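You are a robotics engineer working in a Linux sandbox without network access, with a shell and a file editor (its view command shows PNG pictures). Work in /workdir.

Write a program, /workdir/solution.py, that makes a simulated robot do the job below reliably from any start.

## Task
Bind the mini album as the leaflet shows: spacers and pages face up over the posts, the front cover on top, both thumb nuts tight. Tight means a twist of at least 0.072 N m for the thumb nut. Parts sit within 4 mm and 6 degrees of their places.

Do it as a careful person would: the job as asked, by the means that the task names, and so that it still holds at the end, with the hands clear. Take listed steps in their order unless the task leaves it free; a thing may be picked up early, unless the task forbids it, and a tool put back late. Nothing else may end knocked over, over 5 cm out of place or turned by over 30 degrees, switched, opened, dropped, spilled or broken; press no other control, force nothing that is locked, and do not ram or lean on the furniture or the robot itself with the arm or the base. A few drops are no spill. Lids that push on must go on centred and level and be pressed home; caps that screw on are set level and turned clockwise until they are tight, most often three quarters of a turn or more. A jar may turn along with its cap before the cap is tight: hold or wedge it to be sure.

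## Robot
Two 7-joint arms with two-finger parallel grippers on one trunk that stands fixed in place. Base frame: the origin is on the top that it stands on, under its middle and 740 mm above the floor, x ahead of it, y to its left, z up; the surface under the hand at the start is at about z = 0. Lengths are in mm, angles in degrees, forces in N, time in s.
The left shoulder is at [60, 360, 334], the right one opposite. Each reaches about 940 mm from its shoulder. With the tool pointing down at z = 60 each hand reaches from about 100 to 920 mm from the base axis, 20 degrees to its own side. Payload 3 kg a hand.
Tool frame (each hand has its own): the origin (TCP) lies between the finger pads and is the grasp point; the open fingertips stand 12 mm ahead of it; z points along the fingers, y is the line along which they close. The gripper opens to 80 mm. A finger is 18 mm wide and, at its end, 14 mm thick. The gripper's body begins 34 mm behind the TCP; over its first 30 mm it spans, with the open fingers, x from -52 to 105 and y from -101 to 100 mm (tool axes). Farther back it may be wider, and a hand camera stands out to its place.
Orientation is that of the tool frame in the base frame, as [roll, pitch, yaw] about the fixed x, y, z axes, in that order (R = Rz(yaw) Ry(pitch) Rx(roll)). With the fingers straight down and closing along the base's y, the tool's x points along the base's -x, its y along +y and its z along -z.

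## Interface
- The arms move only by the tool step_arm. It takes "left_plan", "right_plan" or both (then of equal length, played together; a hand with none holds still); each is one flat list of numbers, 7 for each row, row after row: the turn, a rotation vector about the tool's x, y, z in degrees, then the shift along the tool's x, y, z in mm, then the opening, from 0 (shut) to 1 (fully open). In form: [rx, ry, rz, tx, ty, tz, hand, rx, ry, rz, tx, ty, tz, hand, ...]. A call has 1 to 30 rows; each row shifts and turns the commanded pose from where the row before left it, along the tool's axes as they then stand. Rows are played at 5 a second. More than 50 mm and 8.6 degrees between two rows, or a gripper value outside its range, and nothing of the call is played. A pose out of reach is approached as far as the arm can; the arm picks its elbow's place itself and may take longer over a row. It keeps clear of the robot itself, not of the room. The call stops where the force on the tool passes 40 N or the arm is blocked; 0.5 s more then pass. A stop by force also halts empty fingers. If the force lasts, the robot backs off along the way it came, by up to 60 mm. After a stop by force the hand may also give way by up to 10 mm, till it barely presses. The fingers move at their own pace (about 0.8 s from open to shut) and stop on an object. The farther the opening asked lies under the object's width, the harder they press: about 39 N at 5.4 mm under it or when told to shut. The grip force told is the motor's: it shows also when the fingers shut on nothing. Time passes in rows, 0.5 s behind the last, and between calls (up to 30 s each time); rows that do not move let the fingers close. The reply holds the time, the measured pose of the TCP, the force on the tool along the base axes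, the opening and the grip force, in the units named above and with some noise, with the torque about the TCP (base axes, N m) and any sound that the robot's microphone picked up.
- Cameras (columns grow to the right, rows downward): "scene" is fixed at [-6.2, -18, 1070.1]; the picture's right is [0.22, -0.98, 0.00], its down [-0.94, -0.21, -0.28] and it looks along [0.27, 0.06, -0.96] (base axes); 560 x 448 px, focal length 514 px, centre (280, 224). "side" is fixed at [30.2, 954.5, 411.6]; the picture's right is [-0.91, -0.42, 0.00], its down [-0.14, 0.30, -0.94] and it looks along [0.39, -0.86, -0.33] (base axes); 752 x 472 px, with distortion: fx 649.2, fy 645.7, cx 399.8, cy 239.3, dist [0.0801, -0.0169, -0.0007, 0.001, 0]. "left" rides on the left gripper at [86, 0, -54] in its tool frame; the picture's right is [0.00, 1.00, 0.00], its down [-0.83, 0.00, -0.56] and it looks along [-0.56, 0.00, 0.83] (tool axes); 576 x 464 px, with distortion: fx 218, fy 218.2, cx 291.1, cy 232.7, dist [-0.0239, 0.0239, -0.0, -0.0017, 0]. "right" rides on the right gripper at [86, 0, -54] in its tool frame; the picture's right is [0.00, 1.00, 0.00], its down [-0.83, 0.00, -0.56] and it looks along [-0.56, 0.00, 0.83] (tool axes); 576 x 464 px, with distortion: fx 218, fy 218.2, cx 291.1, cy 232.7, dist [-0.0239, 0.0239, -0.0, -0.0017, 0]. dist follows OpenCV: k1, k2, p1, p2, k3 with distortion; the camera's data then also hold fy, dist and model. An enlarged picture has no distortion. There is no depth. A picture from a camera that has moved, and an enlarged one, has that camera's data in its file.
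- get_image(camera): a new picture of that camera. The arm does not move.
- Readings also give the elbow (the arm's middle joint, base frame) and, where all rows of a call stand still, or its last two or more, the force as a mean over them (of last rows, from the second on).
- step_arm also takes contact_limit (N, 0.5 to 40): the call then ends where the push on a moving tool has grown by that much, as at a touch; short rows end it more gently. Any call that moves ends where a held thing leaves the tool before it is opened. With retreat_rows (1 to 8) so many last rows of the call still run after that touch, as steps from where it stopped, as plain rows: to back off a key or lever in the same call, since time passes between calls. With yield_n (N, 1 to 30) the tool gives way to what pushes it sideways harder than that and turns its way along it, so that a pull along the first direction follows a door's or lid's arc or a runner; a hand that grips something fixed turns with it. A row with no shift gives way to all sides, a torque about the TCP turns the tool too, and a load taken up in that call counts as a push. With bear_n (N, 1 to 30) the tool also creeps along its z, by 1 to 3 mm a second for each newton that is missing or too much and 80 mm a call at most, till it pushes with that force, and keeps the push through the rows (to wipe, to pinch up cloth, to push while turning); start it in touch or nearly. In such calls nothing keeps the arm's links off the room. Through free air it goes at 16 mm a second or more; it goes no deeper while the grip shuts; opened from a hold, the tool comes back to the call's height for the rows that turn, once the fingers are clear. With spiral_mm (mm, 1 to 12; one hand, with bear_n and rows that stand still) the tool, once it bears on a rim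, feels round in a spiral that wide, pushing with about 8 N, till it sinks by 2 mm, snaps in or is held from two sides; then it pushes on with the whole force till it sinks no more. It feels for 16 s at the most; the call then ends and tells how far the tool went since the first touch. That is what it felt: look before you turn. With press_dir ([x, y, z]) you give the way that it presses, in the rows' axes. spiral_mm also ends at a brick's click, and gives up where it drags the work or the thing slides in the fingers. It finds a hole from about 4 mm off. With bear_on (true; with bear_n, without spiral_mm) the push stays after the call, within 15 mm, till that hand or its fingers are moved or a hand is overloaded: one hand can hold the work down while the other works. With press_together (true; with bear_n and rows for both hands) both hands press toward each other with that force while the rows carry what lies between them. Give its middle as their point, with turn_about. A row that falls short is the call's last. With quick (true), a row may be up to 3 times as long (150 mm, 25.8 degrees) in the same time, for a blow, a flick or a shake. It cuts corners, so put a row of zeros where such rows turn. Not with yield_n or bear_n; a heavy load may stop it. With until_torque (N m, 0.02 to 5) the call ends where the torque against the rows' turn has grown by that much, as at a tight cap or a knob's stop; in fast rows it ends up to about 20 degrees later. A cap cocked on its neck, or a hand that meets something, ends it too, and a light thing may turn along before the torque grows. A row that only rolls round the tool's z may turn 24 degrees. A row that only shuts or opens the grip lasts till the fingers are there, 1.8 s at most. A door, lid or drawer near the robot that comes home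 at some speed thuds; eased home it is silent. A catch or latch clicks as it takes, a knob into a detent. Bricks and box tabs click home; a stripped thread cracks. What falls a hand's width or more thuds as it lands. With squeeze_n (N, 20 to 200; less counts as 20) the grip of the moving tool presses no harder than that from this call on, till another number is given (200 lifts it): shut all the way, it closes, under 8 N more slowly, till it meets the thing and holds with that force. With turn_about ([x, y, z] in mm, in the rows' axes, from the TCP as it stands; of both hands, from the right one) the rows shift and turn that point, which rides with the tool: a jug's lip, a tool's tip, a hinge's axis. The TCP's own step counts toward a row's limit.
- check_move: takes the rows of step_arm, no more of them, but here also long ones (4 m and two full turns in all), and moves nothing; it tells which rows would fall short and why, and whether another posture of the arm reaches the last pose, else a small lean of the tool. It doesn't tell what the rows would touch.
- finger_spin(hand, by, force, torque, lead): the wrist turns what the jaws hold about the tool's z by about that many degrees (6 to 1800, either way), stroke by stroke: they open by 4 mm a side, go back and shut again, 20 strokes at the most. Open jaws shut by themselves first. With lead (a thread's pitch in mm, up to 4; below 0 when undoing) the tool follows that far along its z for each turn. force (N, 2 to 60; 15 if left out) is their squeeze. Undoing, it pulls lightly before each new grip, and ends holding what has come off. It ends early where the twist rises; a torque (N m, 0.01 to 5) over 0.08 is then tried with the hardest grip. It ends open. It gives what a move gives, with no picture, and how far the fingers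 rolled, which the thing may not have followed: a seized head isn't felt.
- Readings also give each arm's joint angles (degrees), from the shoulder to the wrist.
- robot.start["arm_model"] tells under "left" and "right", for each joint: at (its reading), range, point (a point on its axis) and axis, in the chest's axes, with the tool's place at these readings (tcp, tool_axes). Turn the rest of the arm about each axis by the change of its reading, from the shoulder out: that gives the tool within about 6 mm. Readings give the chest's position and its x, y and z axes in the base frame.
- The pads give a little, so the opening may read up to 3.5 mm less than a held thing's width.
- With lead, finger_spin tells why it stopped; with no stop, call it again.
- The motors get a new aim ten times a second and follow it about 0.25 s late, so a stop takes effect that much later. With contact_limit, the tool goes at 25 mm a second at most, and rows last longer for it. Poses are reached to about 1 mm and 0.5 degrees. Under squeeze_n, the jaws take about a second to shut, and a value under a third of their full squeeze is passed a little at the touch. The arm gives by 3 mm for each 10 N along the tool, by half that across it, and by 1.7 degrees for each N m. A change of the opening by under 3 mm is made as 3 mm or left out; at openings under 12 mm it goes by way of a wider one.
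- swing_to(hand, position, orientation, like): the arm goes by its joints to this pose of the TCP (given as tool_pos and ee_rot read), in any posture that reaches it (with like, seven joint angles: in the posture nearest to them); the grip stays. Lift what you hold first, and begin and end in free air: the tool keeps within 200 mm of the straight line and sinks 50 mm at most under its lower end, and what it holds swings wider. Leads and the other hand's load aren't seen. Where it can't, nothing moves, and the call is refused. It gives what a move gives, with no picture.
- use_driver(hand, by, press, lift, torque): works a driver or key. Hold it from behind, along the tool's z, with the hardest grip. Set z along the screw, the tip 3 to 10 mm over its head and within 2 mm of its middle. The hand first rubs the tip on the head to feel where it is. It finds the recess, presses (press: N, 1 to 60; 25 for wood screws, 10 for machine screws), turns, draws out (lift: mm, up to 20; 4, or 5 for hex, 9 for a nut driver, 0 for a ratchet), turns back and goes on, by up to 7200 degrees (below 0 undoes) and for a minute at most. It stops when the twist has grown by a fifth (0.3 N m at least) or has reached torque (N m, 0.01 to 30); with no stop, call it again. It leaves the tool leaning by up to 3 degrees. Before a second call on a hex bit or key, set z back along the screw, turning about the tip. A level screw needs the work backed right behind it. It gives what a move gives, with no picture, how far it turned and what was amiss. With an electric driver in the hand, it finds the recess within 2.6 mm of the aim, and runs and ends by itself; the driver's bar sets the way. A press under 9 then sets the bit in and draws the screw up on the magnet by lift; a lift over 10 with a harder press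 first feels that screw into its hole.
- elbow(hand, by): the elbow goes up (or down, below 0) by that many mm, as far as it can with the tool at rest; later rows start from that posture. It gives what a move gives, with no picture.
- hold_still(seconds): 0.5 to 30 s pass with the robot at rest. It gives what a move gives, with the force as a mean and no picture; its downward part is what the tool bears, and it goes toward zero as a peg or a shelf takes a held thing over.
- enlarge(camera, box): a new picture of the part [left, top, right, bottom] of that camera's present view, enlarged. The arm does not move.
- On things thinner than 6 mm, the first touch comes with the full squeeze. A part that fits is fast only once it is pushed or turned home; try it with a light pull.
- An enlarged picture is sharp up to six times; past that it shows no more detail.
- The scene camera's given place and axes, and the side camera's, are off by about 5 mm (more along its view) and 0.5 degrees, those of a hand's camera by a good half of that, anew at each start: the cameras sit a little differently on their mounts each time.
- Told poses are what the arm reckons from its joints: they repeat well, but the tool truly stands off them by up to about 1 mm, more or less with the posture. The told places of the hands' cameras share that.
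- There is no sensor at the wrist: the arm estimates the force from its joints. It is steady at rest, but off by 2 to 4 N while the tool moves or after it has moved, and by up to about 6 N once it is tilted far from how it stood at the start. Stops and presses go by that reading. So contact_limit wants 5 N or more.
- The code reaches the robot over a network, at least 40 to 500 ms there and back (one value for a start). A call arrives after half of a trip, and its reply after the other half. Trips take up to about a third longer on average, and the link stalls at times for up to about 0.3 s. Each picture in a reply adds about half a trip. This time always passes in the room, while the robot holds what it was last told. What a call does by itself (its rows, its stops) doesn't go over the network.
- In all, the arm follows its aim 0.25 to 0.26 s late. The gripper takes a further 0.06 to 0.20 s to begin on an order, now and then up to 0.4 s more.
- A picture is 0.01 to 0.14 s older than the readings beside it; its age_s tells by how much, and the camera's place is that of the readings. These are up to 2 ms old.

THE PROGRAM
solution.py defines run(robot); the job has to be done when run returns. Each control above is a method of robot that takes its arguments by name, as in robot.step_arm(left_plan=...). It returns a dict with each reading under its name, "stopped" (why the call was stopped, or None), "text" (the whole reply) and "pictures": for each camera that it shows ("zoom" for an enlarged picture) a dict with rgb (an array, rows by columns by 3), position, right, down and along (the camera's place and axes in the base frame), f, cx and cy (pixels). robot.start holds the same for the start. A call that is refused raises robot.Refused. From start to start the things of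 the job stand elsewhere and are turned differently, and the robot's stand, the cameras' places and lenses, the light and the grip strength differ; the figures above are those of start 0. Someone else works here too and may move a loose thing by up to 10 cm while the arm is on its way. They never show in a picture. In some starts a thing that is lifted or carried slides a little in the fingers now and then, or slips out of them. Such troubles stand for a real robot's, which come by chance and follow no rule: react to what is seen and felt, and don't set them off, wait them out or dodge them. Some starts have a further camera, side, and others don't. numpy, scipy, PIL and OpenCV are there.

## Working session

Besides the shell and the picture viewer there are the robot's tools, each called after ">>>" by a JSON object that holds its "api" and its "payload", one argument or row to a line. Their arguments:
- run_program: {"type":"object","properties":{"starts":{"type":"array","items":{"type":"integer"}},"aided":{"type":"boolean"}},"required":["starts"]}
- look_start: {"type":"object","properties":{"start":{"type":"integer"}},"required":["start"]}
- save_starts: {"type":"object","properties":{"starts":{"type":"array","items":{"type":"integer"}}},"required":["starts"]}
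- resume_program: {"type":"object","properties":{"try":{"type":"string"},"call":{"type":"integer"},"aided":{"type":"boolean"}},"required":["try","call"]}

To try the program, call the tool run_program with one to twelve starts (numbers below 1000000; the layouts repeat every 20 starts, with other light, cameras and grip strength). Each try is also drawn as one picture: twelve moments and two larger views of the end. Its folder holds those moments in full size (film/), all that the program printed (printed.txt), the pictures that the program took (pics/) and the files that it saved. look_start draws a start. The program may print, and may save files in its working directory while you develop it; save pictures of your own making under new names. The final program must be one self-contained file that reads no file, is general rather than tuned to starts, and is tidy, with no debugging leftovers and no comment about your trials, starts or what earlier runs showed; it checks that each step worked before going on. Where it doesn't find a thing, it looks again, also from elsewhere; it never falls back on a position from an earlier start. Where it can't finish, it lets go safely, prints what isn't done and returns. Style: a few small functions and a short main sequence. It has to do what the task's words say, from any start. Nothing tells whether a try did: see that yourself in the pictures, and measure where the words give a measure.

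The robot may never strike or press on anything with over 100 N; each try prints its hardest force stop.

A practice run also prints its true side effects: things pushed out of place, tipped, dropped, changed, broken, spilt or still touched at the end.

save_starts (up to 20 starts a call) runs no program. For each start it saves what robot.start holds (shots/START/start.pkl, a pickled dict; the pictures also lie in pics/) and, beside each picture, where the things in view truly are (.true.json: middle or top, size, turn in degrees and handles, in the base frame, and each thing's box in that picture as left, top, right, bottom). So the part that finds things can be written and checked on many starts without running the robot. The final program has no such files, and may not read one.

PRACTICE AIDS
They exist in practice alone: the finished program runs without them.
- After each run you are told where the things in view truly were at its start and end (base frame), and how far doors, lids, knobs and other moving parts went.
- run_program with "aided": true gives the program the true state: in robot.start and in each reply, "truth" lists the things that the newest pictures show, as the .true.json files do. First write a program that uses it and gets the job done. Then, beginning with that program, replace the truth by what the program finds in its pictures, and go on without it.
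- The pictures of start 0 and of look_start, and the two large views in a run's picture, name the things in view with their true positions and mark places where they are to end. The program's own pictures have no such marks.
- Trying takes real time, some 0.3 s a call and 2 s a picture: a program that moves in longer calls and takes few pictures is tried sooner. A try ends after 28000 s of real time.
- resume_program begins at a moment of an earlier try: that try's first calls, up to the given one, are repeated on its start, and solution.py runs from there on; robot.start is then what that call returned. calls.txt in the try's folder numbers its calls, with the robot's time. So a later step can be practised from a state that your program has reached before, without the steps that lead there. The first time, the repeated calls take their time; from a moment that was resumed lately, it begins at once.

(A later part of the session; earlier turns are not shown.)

```bash
cd /workdir && sed -n 1,270p job.py
```

```text
# ---------------------------------------------------------------- the job

LAYERS = ("spacer", "pink", "spacer", "yellow", "spacer", "green", "spacer", "blue", "spacer", "front")
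POSTS = (HOLE_Y, -HOLE_Y)
RAILS, BOARD = 14.0, 6.0  # heights of what the parts lie on
SHOULDER, NUT_START = 29.3, 33.0  # where a post's thread ends on its shaft, and where a nut first rests on it
PITCH, TWIST = 0.8, 0.105  # the thread's pitch, and the torque to tighten to
CLEAR = 75.0  # a height at which a hand passes over everything
SLANT = 30  # a page taken at a steeper pitch, or by its free end, has to be laid down and taken anew
ATTEMPTS = 9
SMALL = dict(spacer=(9, HALF_WIDTH), nut=(8, 8), post=(4, 4), rail=(3, 25))
LOOKOUTS = [(x, y) for x in (250, 420) for y in range(-350, 551, 180)]
LEANS = ((0, 0), (0, 18), (0, -18), (18, 0), (-18, 0))

# Where a part is taken, in its own frame; its width there, the play of the open fingers and how deep their tips go.
Grip = namedtuple("Grip", "hand x y heading pitch width play depth")


def half_of(kind):
    return SMALL.get(kind, (HALF_LENGTH, HALF_WIDTH))


def holes_of(kind):
    return np.array([0 if kind in SMALL else SPINE, 0, 0])


def rest_height(kind):
    return dict(back=0, nut=BOARD).get(kind, RAILS) + THICKNESS[kind]


def rails_under(kind, part):
    """Where the rails are on which a part lies at first."""
    rails = [level(0, y, 0, 90) for y in (-13, 13)] if kind == "spacer" else [level(x, 0, 0, 0) for x in (-33, 39)]
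    return [level(*part[:2, 3], RAILS, yaw_of(part)) @ T for T in rails if kind != "nut"]


def doubts_for(kind):
    """A nut is too small for one picture to tell its height and tilt."""
    return dict(leans=(), rise=0.2) if kind == "nut" else {}


def by_leaflet(place, margin=0):
    return place[0, 3] > 470 - margin and -215 < place[1, 3] < 425


def grips_for(kind, part, height):
    """Ways to take a part that goes onto a stack of some height, best first."""
    def facing_base(headings):
        return sorted(headings, key=lambda h: abs(wrap(yaw_of(part) + h - 180)))

    depth = THICKNESS[kind] + np.clip(25 - height, 2.2, 5)
    if kind == "nut":
        return [Grip("right", 0, 0, h, pitch, 15, 18, 11) for pitch in (35, 0) for h in facing_base(range(90, 271, 45))]
    if kind == "spacer":
        pitches = (35, 42, 0) if abs(part[2, 3] - rest_height(kind)) < 2.5 else (0, 20, 35)
        return [Grip("right", 0, y, h, pitch, 18, 18, depth) for h in facing_base((90, -90)) for pitch in pitches for y in (0, 12, -12)]
    hands = ("left", "right") if np.hypot(part[0, 3] - 60, part[1, 3] - 360) > 235 else ("left",)
    leaning = ((-30, 0, 35), (30, 180, 35), (-46, 0, 39), (46, 180, 39))
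    side = np.sign(facing_base((90, -90))[0])
    by_disc = [Grip("left", ORNAMENT_X, side * (33 - pitch) / 6, side * 90, pitch, 2 * ORNAMENT_R, 8, 3) for pitch in (35, 42)]
    upright = [Grip(hand, x, 0, 180, 0, 58, 18, depth) for x in (-15, -29, 10, 30) for hand in hands]
    far = [Grip("right", -15, 0, 180, SLANT, 58, 18, depth)] * (len(hands) - 1)
    return (upright[:-len(hands)] + far + upright[-len(hands):] + by_disc * (kind == "blue")
            + [Grip("left", x, 0, h, pitch, 58, 18, depth) for x, h, pitch in leaning])


class Job:
    def __init__(self, robot):
        self.link = Link(robot)
        self.left, self.right = Hand(self.link, "left"), Hand(self.link, "right")
        self.hand = self.left  # the hand at work
        self.places = {}  # where the loose parts were last seen, the next one first
        self.kind, self.rests = None, []  # the part in work, and where it could be laid down
        self.vacant, self.rails = [], []  # where pages have lain, and all rails that have been laid bare
        self.tried = Counter()  # the grips used on it; one that did not take counts twice
        self.stack, self.nuts = ["back"], 0
        self.snug = set()  # posts whose nuts have come to a stop
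        self.album = None  # the pose of the back cover's underside
        self.middle = None  # the free spot between the boards
        self.bench = None  # where the album is to lie for the work in hand

    @property
    def height(self):
        return sum(THICKNESS[kind] for kind in self.stack)

    def seat(self, kind, underside=None):
        """The pose of the next part on the posts, at rest or with its underside at some height."""
        y, rest = (POSTS[self.nuts], NUT_START) if kind == "nut" else (0, self.height)
        return self.album @ level(SPINE - holes_of(kind)[0], y, (underside or rest) + THICKNESS[kind], 0)

    # ------------------------------------------------------------ hands

    def use(self, name):
        self.hand, other = (self.left, self.right) if name == "left" else (self.right, self.left)
        other.park()
        return self.hand

    def let_go(self):
        """Frees the hand at work, laying down what it carries."""
        hand = self.hand
        if hand.grips and hand.held is not None:
            self.lay_down()
        elif hand.grips:
            hand.release()
        hand.held = None
        hand.move(raised(hand.aim, max(0, 90 - hand.aim[2, 3])), 20)

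    def persist(self, step, *arguments):
        """Does a step, and repeats it for as long as it goes wrong."""
        trouble = None
        for _ in range(ATTEMPTS):
            try:
                if trouble:
                    print(f"Trying again: {trouble}.")
                    note('!!!!!', trouble)  #dev
                    self.let_go()
                    if isinstance(trouble, AlbumLost):
                        self.find_album()
                return step(*arguments)
            except Trouble as caught:
                trouble = caught
        raise trouble

    # ------------------------------------------------------------ looking

    def overview(self, name, y):
        hand, middle = self.use(name), level(330, y, 0, 0)
        hand.travel(tool([470 if name == "left" else 420, y, 230], 180, 34), 150, width=80)
        return hand.look(middle, (190, 290)), middle

    def hover(self, place, distance):
        """Brings a hand over a place to look at it; far out it stands upright, clear of the leaflet."""
        hand = self.use("left" if place[1, 3] > 200 else "right")
        pitch = np.clip((440 - place[0, 3]) / 2.5, 0, 34)
        hand.travel(tool(place[:3, 3], 180, pitch) @ frame([0, 0, -distance]), 100, width=80)
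        return hand

    def survey(self):
        """Looks down on both boards and notes where the parts lie."""
        for hand in (self.left, self.right):
            hand.move(frame([min(0, 420 - hand.aim[0, 3]), 0, max(0, 280 - hand.aim[2, 3])]) @ hand.aim, width=80)
        found = {}
        for name, y, kinds in (("left", 310, ("pink", "green", "blue", "back")),
                               ("right", -170, ("spacer", "nut", "yellow", "front", "back"))):
            view, middle = self.overview(name, y)
            for kind in kinds:
                seen = spot(view, kind, raised(middle, rest_height(kind)), 300, cell=1.5, count=dict(spacer=5, nut=2).get(kind, 1))
                note('survey', kind, *[x for f in seen for x in f])  #dev
                found[kind] = max(found.get(kind, seen), seen, key=lambda s: s[0][0])
        self.places = {kind: sorted((T for score, T in seen if score > (0.6 if kind in SMALL else 0.75)), key=lambda T: -T[1, 3])
                       for kind, seen in found.items()}
        for kind, seen in found.items():
            self.places[kind] = self.places[kind] or [self.search(kind, seen[0][1])]
        back = self.places.pop("back")[0]
        self.album = level(*back[:2, 3], 0, yaw_of(back))
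        self.bench = self.middle = level(335, (self.places["pink"][0][1, 3] + self.places["yellow"][0][1, 3]) / 2 + 10, 0, -90)

    def search(self, kind, start, span=WHOLE):
        """Finds a part that has gone astray: first round a place, then ever farther away."""
        known = self.places.get(kind, []) + [self.album @ level(SPINE, y, 0, 0) for y in POSTS if kind == "nut" and self.album is not None]
        first = np.clip(start[:2, 3], (220, -380), (420, 520))
        for x, y in [first] + sorted(LOOKOUTS, key=lambda at: np.hypot(*(at - first))):
            place = level(x, y, rest_height(kind), 0)
            for score, guess in spot(self.hover(place, 150).look(place, (160, 160)), kind, place, 140, count=6, span=span):
                note('  candidate', score, guess)  #dev
                if score > (0.65 if kind == "nut" else 0.55) and not by_leaflet(guess) and all(apart(guess, other) > 3 for other in known):
                    part = self.examine(kind, guess, span)
                    if part is not None and all(apart(part, other) > 6 for other in known):
                        return part
        raise Trouble(f"the {kind} part is nowhere to be seen")

    def examine(self, kind, guess, span):
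        """A close look at what may be a part; a nut needs a second look from the side."""
        view = self.hover(guess, 85).look(guess, half_of(kind), 45)
        if kind != "nut":
            return locate(view, kind, guess, 30, 180, LIFTS, span, LEANS)
        self.hand.move(level(0, 60 * self.hand.side, 0, 0) @ self.hand.aim)
        return place_nut(view, self.hand.look(guess, half_of(kind), 45), guess)

    def top_page(self):
        """The uppermost page of the album, the height of its face and the stretch of it that lies open."""
        count = max(i for i, kind in enumerate(self.stack) if kind != "spacer") + 1
        return self.stack[count - 1], sum(THICKNESS[k] for k in self.stack[:count]), -39 if count < len(self.stack) else -99

    def find_album(self):
        kind, _, open_from = self.top_page()
        page = self.search(kind, self.album, (open_from, 99))
        self.album = level(*page[:2, 3], 0, yaw_of(page))

    def see_album(self):
        """Measures the album near where it was: by its top page, then by its posts."""
        kind, top, open_from = self.top_page()
        view = self.hand.look(raised(self.album, top), half_of(kind), 18)
        page = locate(view, kind, raised(self.album, top), 20, span=(open_from, 99 if kind == "front" else 20), leans=(), rise=1)
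        if page is None or abs(page[2, 3] - top) > 4:
            raise AlbumLost("the album is not where it was")
        self.album = level(*page[:2, 3], np.clip(page[2, 3] - top, -1.5, 1.5), yaw_of(page))
        self.see_posts(view, self.album)
        return view

    def see_posts(self, view, album, rise=0.01):
        """Looks for the bare posts of an album with this pose; where they are, the album's pose follows them."""
        spine = album @ level(SPINE, 0, 0, 0)
        posts, agree = find_posts(view, spine, POSTS[self.nuts:], self.height + 3, rise) if self.nuts < 2 else (spine, 0)
        note('  posts', agree, np.linalg.inv(spine) @ posts, 'album', posts @ level(-SPINE, 0, 0, 0))  #dev
        found = agree > 0.7 + 0.08 * apart(posts, spine)
        if found:
            self.album = posts @ level(-SPINE, 0, 0, 0)
        return found

    def calibrate(self, name):
        """Finds how a hand's camera truly sits, from three views of the back cover."""
        hand, sightings, back = self.use(name), [], raised(self.album, 3)
        for turn, pitch in ((0, 30), (60, 0), (120, 0)):
            hand.travel(tool([*back[:2, 3], 80], 180 - hand.side * turn, pitch), 80)
            view = hand.look(back, half_of("back"), 15)
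            back = locate(view, "back", level(*back[:2, 3], 3, yaw_of(back)), 25, lifts=(0, -7, 7))
            if back is not None:
                sightings.append((view, back))
                hand.fix, misfit = camera_fix(sightings, 3)
            if back is None or misfit > 1.2:
                hand.fix = np.eye(4)
                raise AlbumLost("the back cover is not where it was")
            back = view.told @ hand.fix @ np.linalg.inv(view.pose) @ back
        note('fix', hand.name, hand.fix[:3, 3], misfit, back)  #dev
        self.album = level(*back[:2, 3], 0, yaw_of(back))

    def see_held(self, kind):
        """Measures where the carried part is in the fingers; returns the picture."""
        hand = self.hand
        view = hand.look(hand.pose @ hand.held, half_of(kind), 10, between_fingers=True)
        for droop in (0, 8, -8, 16, -16) if hand.grips else ():
            part = locate(view, kind, hand.pose @ nudge([0, 0, 0, 0, droop, 0]) @ hand.held, 10, 12, span=(-99, 20), **doubts_for(kind))
            if part is not None:
                note('  in hand change', np.linalg.inv(hand.pose @ hand.held) @ part)  #dev
                hand.held = np.linalg.inv(hand.pose) @ part
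                return view
        raise Trouble(f"the {kind} part is not seen in the fingers")

    def is_seated(self, kind):
        """Whether the part in work is seen to lie on its posts, which may have been dragged along a little."""
        view = self.see_album() if kind == "nut" else self.hand.look(self.seat(kind), half_of(kind), 22)
        seat = self.seat(kind)
        part = locate(view, kind, seat, 20, 12, **doubts_for(kind))
        if part is None:
            return False
        note('  seated', np.linalg.inv(seat) @ part)  #dev
        if kind == "nut":
            return apart(part, seat) < 5
        holes = apply(part, holes_of(kind))
        threaded = self.see_posts(view, level(*holes[:2], self.album[2, 3], yaw_of(part)) @ level(-SPINE, 0, 0, 0))
        return (threaded or apart(part, seat) < 6) and abs(holes[2] - seat[2, 3]) < (4 if kind in SMALL else 2.5)

    # ------------------------------------------------------------ handling

    def slide_album(self):
        """Takes the album by its posts and slides it to where it is to lie, turning it between the boards."""
        def hold(album, heading):
            return album @ tool([SPINE, 0, max(16, self.height + 1.5) + TIP], heading)

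        goal = self.bench
        if apart(self.album, goal) < 15 and abs(wrap(yaw_of(self.album) - yaw_of(goal))) < 12:
            return
        hand = self.use("right")
        heading = min((0, 180), key=lambda h: max(abs(hand.wrist_at(hold(T, h)) + 45) for T in (self.album, goal)))
        hand.travel(raised(hold(self.album, heading), 50), 80, width=70)
        self.see_album()
        hand.lower(hold(self.album, heading))
```

```bash
cd /workdir && sed -n 271,510p job.py
```

```text
        hand.grip(0)
        if not 41 < hand["width"] < 57:
            raise AlbumLost("the posts are not between the fingers")
        for yaw in (yaw_of(self.album), yaw_of(goal)):
            hand.move(hold(level(*self.middle[:3, 3], yaw), heading), 15)
        hand.move(hold(goal, heading), 15)
        self.album = goal
        hand.release()
        hand.move(raised(hand.aim, 45), 20)

    def grasp(self, part, grip):
        """The tool's pose for a grip, its fingertips above whatever lies under the part, and whether anything does."""
        over = part @ level(grip.x, grip.y, 0, grip.heading)
        swept = apply(over, [(x, side * y, 0) for x in (-8, -3, 3, 8) for side in (-1, 1)
                             for y in grip.width / 2 + np.linspace(0, grip.play / 2 + 14, 6)])
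        things = [(k, T) for k, poses in self.places.items() for T in poses] + [("rail", T) for T in self.rails]
        things += [("back", raised(self.album, self.height))]
        things += [("nut" if y in POSTS[:self.nuts] else "post", self.album @ level(SPINE, y, POST_TOP + 4, 0)) for y in POSTS]
        tops = [T[2, 3] for k, T in things if (abs(apply(np.linalg.inv(T), swept)[:, :2]) < half_of(k)).all(1).any()]
        room = max(2.5, over[2, 3] - max(tops, default=-9))
        pitch = np.radians(grip.pitch)
        return over @ tool([0, 0, TIP * np.cos(pitch) + 9 * np.sin(pitch) - min(grip.depth, room)], 0, grip.pitch), room < grip.depth

    def choose(self, kind, part):
        def drawbacks(grip):
            pose, hindered = self.grasp(part, grip)
            return self.tried[grip] // 2, getattr(self, grip.hand).cramped(pose), hindered

        grips = [g for g in grips_for(kind, part, self.height) if not (g.pitch and by_leaflet(part, 50))]
        for grip in sorted(grips, key=drawbacks):
            if self.use(grip.hand).reaches(self.grasp(part, grip)[0], CLEAR):
                return grip
        raise Trouble(f"no hand reaches the {kind} part")

    def pick(self, kind):
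        """Lifts the next part of a kind; from then on it no longer has a known place. Returns the grip."""
        place = self.places[kind].pop(0)
        grip = self.choose(kind, place)
        note('  grip', grip)  #dev
        hand = self.hand
        hand.travel(raised(self.grasp(place, grip)[0], 45), CLEAR, width=grip.width + grip.play)
        part = locate(hand.look(place, half_of(kind), 18), kind, place, 20, 180, **doubts_for(kind))
        if part is None or abs(wrap(yaw_of(part) - yaw_of(place))) > 30:
            raise Trouble(f"the {kind} part is not where it was")
        goal = self.grasp(part, grip)[0]
        if grip.play < 10:
            hand.approach(raised(goal, 8))
        hand.lower(goal)
        if abs(part[2, 3] - rest_height(kind)) < 2.5 and not self.tried:
            self.rails += rails_under(kind, part)
        hand.grip(0)
        self.tried[grip] += 1
        if abs(hand["width"] - grip.width + 1) > 2.5:
            self.tried[grip] += 1
            raise Trouble(f"the fingers missed the {kind} part")
        held = np.linalg.inv(hand.pose) @ part
        hand.held = frame([0, -apply(held, [grip.x, grip.y, 0])[1], 0]) @ held
        hand.move(raised(hand.aim, 40), 15)
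        return grip

    def lay_down(self):
        hand = self.hand
        rest = next((T for T in self.rests if hand.reaches(T @ np.linalg.inv(hand.held), CLEAR)), self.rests[0])
        goal = rest @ np.linalg.inv(hand.held)
        hand.travel(raised(goal, 25), CLEAR)
        hand.lower(goal)
        hand.release()
        self.places[self.kind].insert(0, rest)
        hand.move(raised(hand.aim, 45), 20)

    def tip_over(self, nut):
        """Takes a fallen nut across its axis and lets it topple onto the cover, a quarter turn on from how it lay."""
        hand, lines = self.use("right"), heading_of(nut)
        grips = [tool([*nut[:2, 3], TIP - 2], h) for h in sorted((lines, lines + 180), key=lambda h: abs(wrap(h - 135)))]
        grip = next((T for T in grips if hand.reaches(T, CLEAR)), grips[0])
        hand.travel(raised(grip, max(0, nut[2, 3]) + 25), CLEAR, width=33)
        hand.touch(grip)
        hand.move(raised(hand.aim, 2))
        hand.grip(0)
        if not 10 < hand["width"] < 18:
            raise Trouble("the fingers missed the fallen nut")
        down = tool(apply(self.album, [32, -8, self.height + 10]), 135, 60)
        hand.travel(raised(down, 25), CLEAR + 15)
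        hand.touch(down)
        hand.release()
        hand.move(raised(hand.aim, 45), 10)

    def recover(self, kind, lost_at):
        """Finds a lost part; a nut is turned over till it stands the right way up."""
        for _ in range(ATTEMPTS):
            part = self.search(kind, lost_at)
            note('  found', part)  #dev
            if kind != "nut" or tilt_of(part) < 45:
                return part
            self.tip_over(part)
            lost_at = self.hand.aim
        raise Trouble("the nut does not stay upright")

    def gauge_nut(self):
        """Stands the carried nut on the cover for a moment, which tells how deep it sits in the fingers."""
        hand, stand = self.hand, self.album @ level(SPINE + 25, POSTS[self.nuts] / 2, self.height + NUT_HEIGHT, 0)
        goal = frame(stand[:3, 3] - (hand.aim @ hand.held)[:3, 3]) @ hand.aim
        hand.move(raised(goal, 12), 20)
        if hand.touch(raised(goal, -8)):
            raise Trouble("the nut is not felt in the fingers")
        nut = hand.pose @ hand.held
        note('  gauge', stand[2, 3] - nut[2, 3])  #dev
        hand.held = np.linalg.inv(hand.pose) @ raised(nut, stand[2, 3] - nut[2, 3])
        hand.move(raised(hand.aim, 18), 20)

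    def line_up(self, kind):
        """Brings the carried part just over the tips of its posts."""
        hand = self.hand

        def over(underside):
            return self.seat(kind, underside) @ np.linalg.inv(hand.held)

        if kind in SMALL:
            turn = wrap(180 - heading_of(over(None)))
            hand.held = hand.held @ level(0, 0, 0, -turn if kind == "nut" else 180 * round(turn / 180))
        above = over(max(POST_TOP + 20, self.height + (30 if kind == "nut" else 55)))
        back = 55 if kind in SMALL else 54 - np.linalg.inv(hand.held)[0, 3]
        hand.travel(frame(-back * level(0, 0, 0, heading_of(above))[:3, 0]) @ above, 65)
        self.see_album()
        if kind == "nut":
            self.gauge_nut()
        hand.move(over(POST_TOP + 15), 20)
        view = self.see_held(kind)
        if kind not in SMALL:
            self.see_posts(view, self.album, 2)
        hand.approach(over(POST_TOP + 1.5), apply(hand.held, holes_of(kind)))

    def underside(self, kind, pose):
        """The height over the table of the carried part's underside at its holes, for a pose of the tool."""
        return apply(pose @ self.hand.held, holes_of(kind))[2] - THICKNESS[kind] - self.album[2, 3]

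    def thread(self, kind):
        """Lowers the carried layer over the posts as far as the fingers allow."""
        hand = self.hand
        tips = -apply(np.linalg.inv(hand.held), [[-9, 0, TIP], [9, 0, TIP]])[:, 2].min() - THICKNESS[kind]
        end = self.height + max(0.5, tips + (1.2 if kind == "spacer" else -1.8))
        free = hand.touch(raised(hand.aim, end - self.underside(kind, hand.pose)))
        lowest = self.underside(kind, hand.pose)
        for _ in range(3):
            note('  underside', lowest, end, free)  #dev
            if lowest < SHOULDER - (1.3 if free else 3.5):
                break
            lowest, free = self.underside(kind, hand.feel_in()), True
        if lowest > POST_TOP - 3:
            raise Trouble(f"the {kind} part does not go onto the posts")
        if self.underside(kind, hand.pose) < end - 0.5:
            hand.move(raised(hand.aim, end - self.underside(kind, hand.pose)))

    def set_nut(self):
        """Lowers the carried nut till it rests on its post's thread."""
        hand = self.hand
        hand.touch(raised(hand.aim, self.height - 4 - self.underside("nut", hand.pose)))
        lowest = self.underside("nut", hand.pose)
        for _ in range(2):
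            note('  underside', lowest, 'nut')  #dev
            if lowest > (NUT_START + POST_TOP) / 2:
                lowest = self.underside("nut", hand.feel_in())
        if not NUT_START - 2.5 < lowest < POST_TOP - 1.2:
            raise Trouble("the nut does not go onto its post")

    def bring(self, kind, count):
        """One attempt to get a part onto the posts; `count` parts of its kind lay loose before the first."""
        if len(self.places[kind]) < max(count, 1):
            lost_at = self.hand.aim
            self.hover(self.seat(kind), 80)
            if self.is_seated(kind):
                return
            self.places[kind].insert(0, self.recover(kind, lost_at))
            self.rests = self.rests or self.places[kind][:1]
        self.slide_album()
        grip = self.pick(kind)
        if kind not in SMALL and (grip.pitch > SLANT or grip.x > 20):
            self.see_held(kind)
            self.lay_down()
            self.pick(kind)
        self.line_up(kind)
        if kind == "nut":
            self.set_nut()
        else:
            self.thread(kind)
        self.hand.release()
        self.hand.move(raised(self.hand.aim, 55), 20)
        self.hand.grip(76)
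        if not self.is_seated(kind):
            raise Trouble(f"the {kind} part is not seated")

    def add(self, kind):
        keep(self, kind)  #dev
        self.kind, home = kind, self.places[kind][:1]
        self.rests, self.tried = home if kind in SMALL else self.vacant + home, Counter()
        self.persist(self.bring, kind, len(self.places[kind]))
        if kind == "nut":
            self.nuts += 1
        else:
            self.stack.append(kind)
            self.vacant = self.vacant if kind == "spacer" else self.vacant + home

    def find_wedge(self):
        """Chooses a place for the album along the right board's side, where it cannot turn clockwise."""
        side = find_board(self.overview("right", -100)[0], level(335, -50, BOARD, 0))
        if side is None:
            raise Trouble("the side of the board is not seen")
        self.bench = side @ level(0, HALF_WIDTH + 5, -BOARD, 0)

    def gap_under_nut(self, view, post):
        """How high a nut stands over the cover, from where the line of sight to it passes its post."""
        seat = self.album @ level(SPINE, post, self.height + NUT_HEIGHT, 0)
        nut = locate(view, "nut", raised(seat, 2), 10, **doubts_for("nut"))
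        if nut is None:
            raise AlbumLost("the nut is not seen on its post")
        return crossing(*apply(seat, [[0, 0, 0], [0, 0, 1]]), view.eye, nut[:3, 3])[2] - seat[2, 3]

    def tighten(self, post):
        """Screws a nut down till it is seen to sit on the cover and a further try hardly turns it."""
        def hold():
            return self.album @ tool([SPINE, post, self.height + TIP + 5.5], 195 if post in self.snug else 330)

        for _ in range(8):
            self.slide_album()
            hand = self.use("right")
            hand.travel(raised(hold(), 40), 85, width=76)
            gap = self.gap_under_nut(self.see_album(), post)
            note('  gap', gap)  #dev
            hand.grip(30)
            hand.lower(hold())
            rolled, tight = hand.spin(TWIST, PITCH)
            hand.move(raised(hand.aim, 40), 20)
            if tight and post in self.snug and rolled < 60 and gap < 2:
                return
            self.snug = self.snug | {post} if tight else self.snug - {post}
        raise Trouble("the nut does not get tight")
```

>>> {"api": "run_program", "payload": {
  "starts": [18,21,25,28,35,33]
}}

```text
start 18: the program ran to its end; ended at 1195 s after 413 calls; force stops 0; side effects: none; picture: runs/045_start18/film.png
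truly, at the start (base frame, mm): album back cover middle [364.0, 25.0, 18.0], turned -158.0 degrees; spacer strip middle [275.0, -143.0, 16.0], turned -90.0 degrees; pink album page middle [334.0, 252.0, 17.0], turned -83.0 degrees; spacer strip middle [275.0, -193.0, 16.0], turned -90.0 degrees; yellow album page middle [375.0, -207.0, 17.0], turned -90.0 degrees; spacer strip middle [275.0, -243.0, 16.0], turned -90.0 degrees; green album page middle [424.0, 338.0, 17.0], turned -83.0 degrees; spacer strip middle [276.0, -293.0, 16.0], turned -90.0 degrees; blue album page middle [229.0, 284.0, 17.0], turned -83.0 degrees; spacer strip middle [276.0, -343.0, 16.0], turned -90.0 degrees; album front cover middle [475.0, -222.0, 16.0], turned -90.0 degrees; thumb nut middle [385.0, -350.0, 12.0], turned 34.0 degrees; thumb nut middle [436.0, -333.0, 12.0], turned 90.0 degrees; mini album leaflet middle [638.0, 50.0, 133.0], turned -90.0 degrees; mini album parts board middle [375.0, -253.0, 7.0], turned -90.0 degrees; mini album parts board middle [328.0, 300.0, 7.0], turned -83.0 degrees
truly, at the end (base frame, mm): album back cover middle [330.0, -77.0, 18.0], turned -1.0 degrees; spacer strip middle [281.0, -77.0, 4.0], turned -1.0 degrees; pink album page middle [334.0, -79.0, 8.0], turned -1.0 degrees; spacer strip middle [281.0, -77.0, 9.0], turned -1.0 degrees; yellow album page middle [334.0, -78.0, 13.0], turned -1.0 degrees; spacer strip middle [281.0, -77.0, 14.0], turned -1.0 degrees; green album page middle [334.0, -78.0, 18.0], turned -1.0 degrees; spacer strip middle [280.0, -77.0, 19.0], turned -1.0 degrees; blue album page middle [334.0, -78.0, 23.0], turned -1.0 degrees; spacer strip middle [281.0, -77.0, 24.0], turned -1.0 degrees; album front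 cover middle [330.0, -78.0, 27.0], turned -1.0 degrees; thumb nut middle [281.0, -97.0, 34.0], turned 5.0 degrees; thumb nut middle [281.0, -57.0, 34.0], turned 62.0 degrees; mini album parts board middle [375.0, -253.0, 7.0], turned -90.0 degrees; mini album parts board middle [328.0, 300.0, 7.0], turned -83.0 degrees
The album is bound.

start 21: the program ran to its end; ended at 1173 s after 402 calls; force stops 0; side effects: none; picture: runs/045_start21/film.png
truly, at the start (base frame, mm): album back cover middle [387.0, 151.0, 18.0], turned -127.0 degrees; spacer strip middle [246.0, -79.0, 16.0], turned -91.0 degrees; pink album page middle [368.0, 350.0, 17.0], turned -87.0 degrees; spacer strip middle [245.0, -129.0, 16.0], turned -91.0 degrees; yellow album page middle [345.0, -144.0, 17.0], turned -91.0 degrees; spacer strip middle [244.0, -179.0, 16.0], turned -91.0 degrees; green album page middle [464.0, 430.0, 17.0], turned -87.0 degrees; spacer strip middle [244.0, -229.0, 16.0], turned -91.0 degrees; blue album page middle [266.0, 389.0, 17.0], turned -87.0 degrees; spacer strip middle [243.0, -279.0, 16.0], turned -91.0 degrees; album front cover middle [445.0, -162.0, 16.0], turned -91.0 degrees; thumb nut middle [343.0, -270.0, 12.0], turned 89.0 degrees; thumb nut middle [386.0, -255.0, 12.0], turned -131.0 degrees; mini album leaflet middle [649.0, 94.0, 133.0], turned -91.0 degrees; mini album parts board middle [365.0, 399.0, 7.0], turned -87.0 degrees; mini album parts board middle [344.0, -190.0, 7.0], turned -91.0 degrees
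truly, at the end (base frame, mm): album back cover middle [327.0, -21.0, 18.0], turned -1.0 degrees; spacer strip middle [278.0, -20.0, 4.0], turned -1.0 degrees; pink album page middle [331.0, -21.0, 8.0], turned -1.0 degrees; spacer strip middle [278.0, -21.0, 9.0], turned -1.0 degrees; yellow album page middle [331.0, -21.0, 13.0], turned -1.0 degrees; spacer strip middle [278.0, -20.0, 14.0], turned -1.0 degrees; green album page middle [331.0, -22.0, 18.0], turned -1.0 degrees; spacer strip middle [278.0, -20.0, 19.0], turned -1.0 degrees; blue album page middle [331.0, -21.0, 23.0], turned -1.0 degrees; spacer strip middle [278.0, -21.0, 24.0], turned -1.0 degrees; album front cover middle [327.0, -21.0, 27.0], turned -1.0 degrees; thumb nut middle [277.0, -40.0, 34.0], turned 65.0 degrees; thumb nut middle [278.0, 0.0, 34.0], turned -155.0 degrees; mini album parts board middle [365.0, 399.0, 7.0], turned -87.0 degrees; mini album parts board middle [344.0, -193.0, 7.0], turned -91.0 degrees
The album is bound.

start 25: the program ran to its end; ended at 1207 s after 414 calls; force stops 0; side effects: none; picture: runs/045_start25/film.png
truly, at the start (base frame, mm): album back cover middle [332.0, 113.0, 18.0], turned 77.0 degrees; spacer strip middle [190.0, -83.0, 16.0], turned -89.0 degrees; pink album page middle [306.0, 357.0, 17.0], turned -94.0 degrees; spacer strip middle [191.0, -133.0, 16.0], turned -89.0 degrees; yellow album page middle [291.0, -145.0, 17.0], turned -89.0 degrees; spacer strip middle [192.0, -183.0, 16.0], turned -89.0 degrees; green album page middle [410.0, 425.0, 17.0], turned -94.0 degrees; spacer strip middle [193.0, -233.0, 16.0], turned -89.0 degrees; blue album page middle [209.0, 408.0, 17.0], turned -94.0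 degrees; spacer strip middle [194.0, -283.0, 16.0], turned -89.0 degrees; album front cover middle [391.0, -158.0, 16.0], turned -89.0 degrees; thumb nut middle [294.0, -271.0, 12.0], turned 91.0 degrees; thumb nut middle [372.0, -284.0, 12.0], turned -79.0 degrees; mini album leaflet middle [591.0, 93.0, 133.0], turned -89.0 degrees; mini album parts board middle [292.0, -191.0, 7.0], turned -89.0 degrees; mini album parts board middle [309.0, 406.0, 7.0], turned -94.0 degrees
truly, at the end (base frame, mm): album back cover middle [334.0, -18.0, 18.0], turned -1.0 degrees; spacer strip middle [285.0, -17.0, 4.0], turned -1.0 degrees; pink album page middle [338.0, -18.0, 8.0], turned -1.0 degrees; spacer strip middle [285.0, -16.0, 9.0], turned -1.0 degrees; yellow album page middle [338.0, -17.0, 13.0], turned 0.0 degrees; spacer strip middle [285.0, -17.0, 14.0], turned 0.0 degrees; green album page middle [338.0, -17.0, 18.0], turned 0.0 degrees; spacer strip middle [285.0, -17.0, 19.0], turned 0.0 degrees; blue album page middle [338.0, -18.0, 23.0], turned -1.0 degrees; spacer strip middle [285.0, -17.0, 24.0], turned -1.0 degrees; album front cover middle [334.0, -18.0, 27.0], turned -1.0 degrees; thumb nut middle [285.0, 3.0, 34.0], turned 72.0 degrees; thumb nut middle [285.0, -37.0, 34.0], turned -98.0 degrees; mini album parts board middle [309.0, 406.0, 7.0], turned -94.0 degrees
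The album is bound.

start 28: the program ran to its end; ended at 1271 s after 432 calls; force stops 0; side effects: none; picture: runs/045_start28/film.png
truly, at the start (base frame, mm): album back cover middle [297.0, 144.0, 18.0], turned -123.0 degrees; spacer strip middle [194.0, -80.0, 16.0], turned -92.0 degrees; pink album page middle [309.0, 339.0, 17.0], turned -91.0 degrees; spacer strip middle [192.0, -130.0, 16.0], turned -92.0 degrees; yellow album page middle [292.0, -147.0, 17.0], turned -92.0 degrees; spacer strip middle [191.0, -180.0, 16.0], turned -92.0 degrees; green album page middle [410.0, 412.0, 17.0], turned -91.0 degrees; spacer strip middle [189.0, -230.0, 16.0], turned -92.0 degrees; blue album page middle [209.0, 386.0, 17.0], turned -91.0 degrees; spacer strip middle [188.0, -280.0, 16.0], turned -92.0 degrees; album front cover middle [391.0, -166.0, 16.0], turned -92.0 degrees; thumb nut middle [288.0, -273.0, 12.0], turned 88.0 degrees; thumb nut middle [348.0, -275.0, 12.0], turned 88.0 degrees; mini album leaflet middle [583.0, 115.0, 133.0], turned -91.0 degrees; mini album parts board middle [309.0, 388.0, 7.0], turned -91.0 degrees
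truly, at the end (base frame, mm): album back cover middle [344.0, -22.0, 18.0], turned -4.0 degrees; spacer strip middle [295.0, -19.0, 4.0], turned -5.0 degrees; pink album page middle [348.0, -22.0, 8.0], turned -5.0 degrees; spacer strip middle [295.0, -18.0, 9.0], turned -4.0 degrees; yellow album page middle [348.0, -23.0, 13.0], turned -5.0 degrees; spacer strip middle [295.0, -19.0, 14.0], turned -4.0 degrees; green album page middle [348.0, -23.0, 18.0], turned -5.0 degrees; spacer strip middle [295.0, -19.0, 19.0], turned -5.0 degrees; blue album page middle [348.0, -23.0, 23.0], turned -5.0 degrees; spacer strip middle [295.0, -19.0, 24.0], turned -4.0 degrees; album front cover middle [343.0, -23.0, 27.0], turned -5.0 degrees; thumb nut middle [297.0, 1.0, 34.0], turned 68.0 degrees; thumb nut middle [293.0, -39.0, 34.0], turned 68.0 degrees; mini album parts board middle [309.0, 388.0, 7.0], turned -91.0 degrees
Trying again: the fingers missed the blue part.
The album is bound.

start 35: the program ran to its end; ended at 1155 s after 412 calls; force stops 0; side effects: none; picture: runs/045_start35/film.png
truly, at the start (base frame, mm): album back cover middle [389.0, 122.0, 18.0], turned -159.0 degrees; spacer strip middle [236.0, -51.0, 16.0], turned -97.0 degrees; pink album page middle [310.0, 323.0, 17.0], turned -91.0 degrees; spacer strip middle [229.0, -101.0, 16.0], turned -97.0 degrees; yellow album page middle [327.0, -127.0, 17.0], turned -97.0 degrees; spacer strip middle [223.0, -150.0, 16.0], turned -97.0 degrees; green album page middle [411.0, 396.0, 17.0], turned -91.0 degrees; spacer strip middle [216.0, -200.0, 16.0], turned -97.0 degrees; blue album page middle [211.0, 371.0, 17.0], turned -91.0 degrees; spacer strip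 middle [210.0, -249.0, 16.0], turned -97.0 degrees; album front cover middle [424.0, -156.0, 16.0], turned -97.0 degrees; thumb nut middle [311.0, -252.0, 12.0], turned 83.0 degrees; thumb nut middle [377.0, -247.0, 12.0], turned -148.0 degrees; mini album leaflet middle [626.0, 127.0, 133.0], turned -87.0 degrees; mini album parts board middle [321.0, -173.0, 7.0], turned -97.0 degrees; mini album parts board middle [311.0, 372.0, 7.0], turned -91.0 degrees
truly, at the end (base frame, mm): album back cover middle [344.0, -7.0, 18.0], turned -7.0 degrees; spacer strip middle [296.0, -2.0, 4.0], turned -7.0 degrees; pink album page middle [348.0, -8.0, 8.0], turned -7.0 degrees; spacer strip middle [295.0, -1.0, 9.0], turned -7.0 degrees; yellow album page middle [348.0, -8.0, 13.0], turned -7.0 degrees; spacer strip middle [295.0, -2.0, 14.0], turned -7.0 degrees; green album page middle [348.0, -8.0, 18.0], turned -7.0 degrees; spacer strip middle [295.0, -2.0, 19.0], turned -7.0 degrees; blue album page middle [347.0, -8.0, 23.0], turned -7.0 degrees; spacer strip middle [295.0, -2.0, 24.0], turned -7.0 degrees; album front cover middle [343.0, -8.0, 27.0], turned -7.0 degrees; thumb nut middle [293.0, -22.0, 34.0], turned 56.0 degrees; thumb nut middle [297.0, 18.0, 34.0], turned -168.0 degrees; mini album parts board middle [311.0, 372.0, 7.0], turned -91.0 degrees
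The album is bound.

start 33: the program ran to its end; ended at 1188 s after 408 calls; force stops 0; side effects: none; picture: runs/045_start33/film.png
truly, at the start (base frame, mm): album back cover middle [406.0, 167.0, 18.0], turned 141.0 degrees; spacer strip middle [210.0, -58.0, 16.0], turned -85.0 degrees; pink album page middle [373.0, 402.0, 17.0], turned -90.0 degrees; spacer strip middle [214.0, -108.0, 16.0], turned -85.0 degrees; yellow album page middle [315.0, -114.0, 17.0], turned -85.0 degrees; spacer strip middle [218.0, -158.0, 16.0], turned -85.0 degrees; green album page middle [473.0, 477.0, 17.0], turned -90.0 degrees; spacer strip middle [223.0, -208.0, 16.0], turned -85.0 degrees; blue album page middle [273.0, 447.0, 17.0], turned -90.0 degrees; spacer strip middle [227.0, -258.0, 16.0], turned -85.0 degrees; album front cover middle [416.0, -121.0, 16.0], turned -85.0 degrees; thumb nut middle [326.0, -239.0, 12.0], turned 95.0 degrees; thumb nut middle [385.0, -234.0, 12.0], turned 95.0 degrees; mini album leaflet middle [643.0, 150.0, 133.0], turned -90.0 degrees; mini album parts board middle [373.0, 451.0, 7.0], turned -90.0 degrees; mini album parts board middle [319.0, -160.0, 7.0], turned -85.0 degrees
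truly, at the end (base frame, mm): album back cover middle [332.0, 19.0, 18.0], turned 0.0 degrees; spacer strip middle [283.0, 18.0, 4.0], turned 0.0 degrees; pink album page middle [336.0, 18.0, 8.0], turned 0.0 degrees; spacer strip middle [283.0, 19.0, 9.0], turned 0.0 degrees; yellow album page middle [336.0, 18.0, 13.0], turned 0.0 degrees; spacer strip middle [283.0, 18.0, 14.0], turned 0.0 degrees; green album page middle [336.0, 18.0, 18.0], turned 0.0 degrees; spacer strip middle [283.0, 19.0, 19.0], turned 0.0 degrees; blue album page middle [336.0, 19.0, 23.0], turned 0.0 degrees; spacer strip middle [283.0, 18.0, 24.0], turned 0.0 degrees; album front cover middle [331.0, 18.0, 27.0], turned 0.0 degrees; thumb nut middle [283.0, -1.0, 34.0], turned 69.0 degrees; thumb nut middle [283.0, 39.0, 34.0], turned 68.0 degrees; mini album parts board middle [373.0, 451.0, 7.0], turned -90.0 degrees
The album is bound.
```

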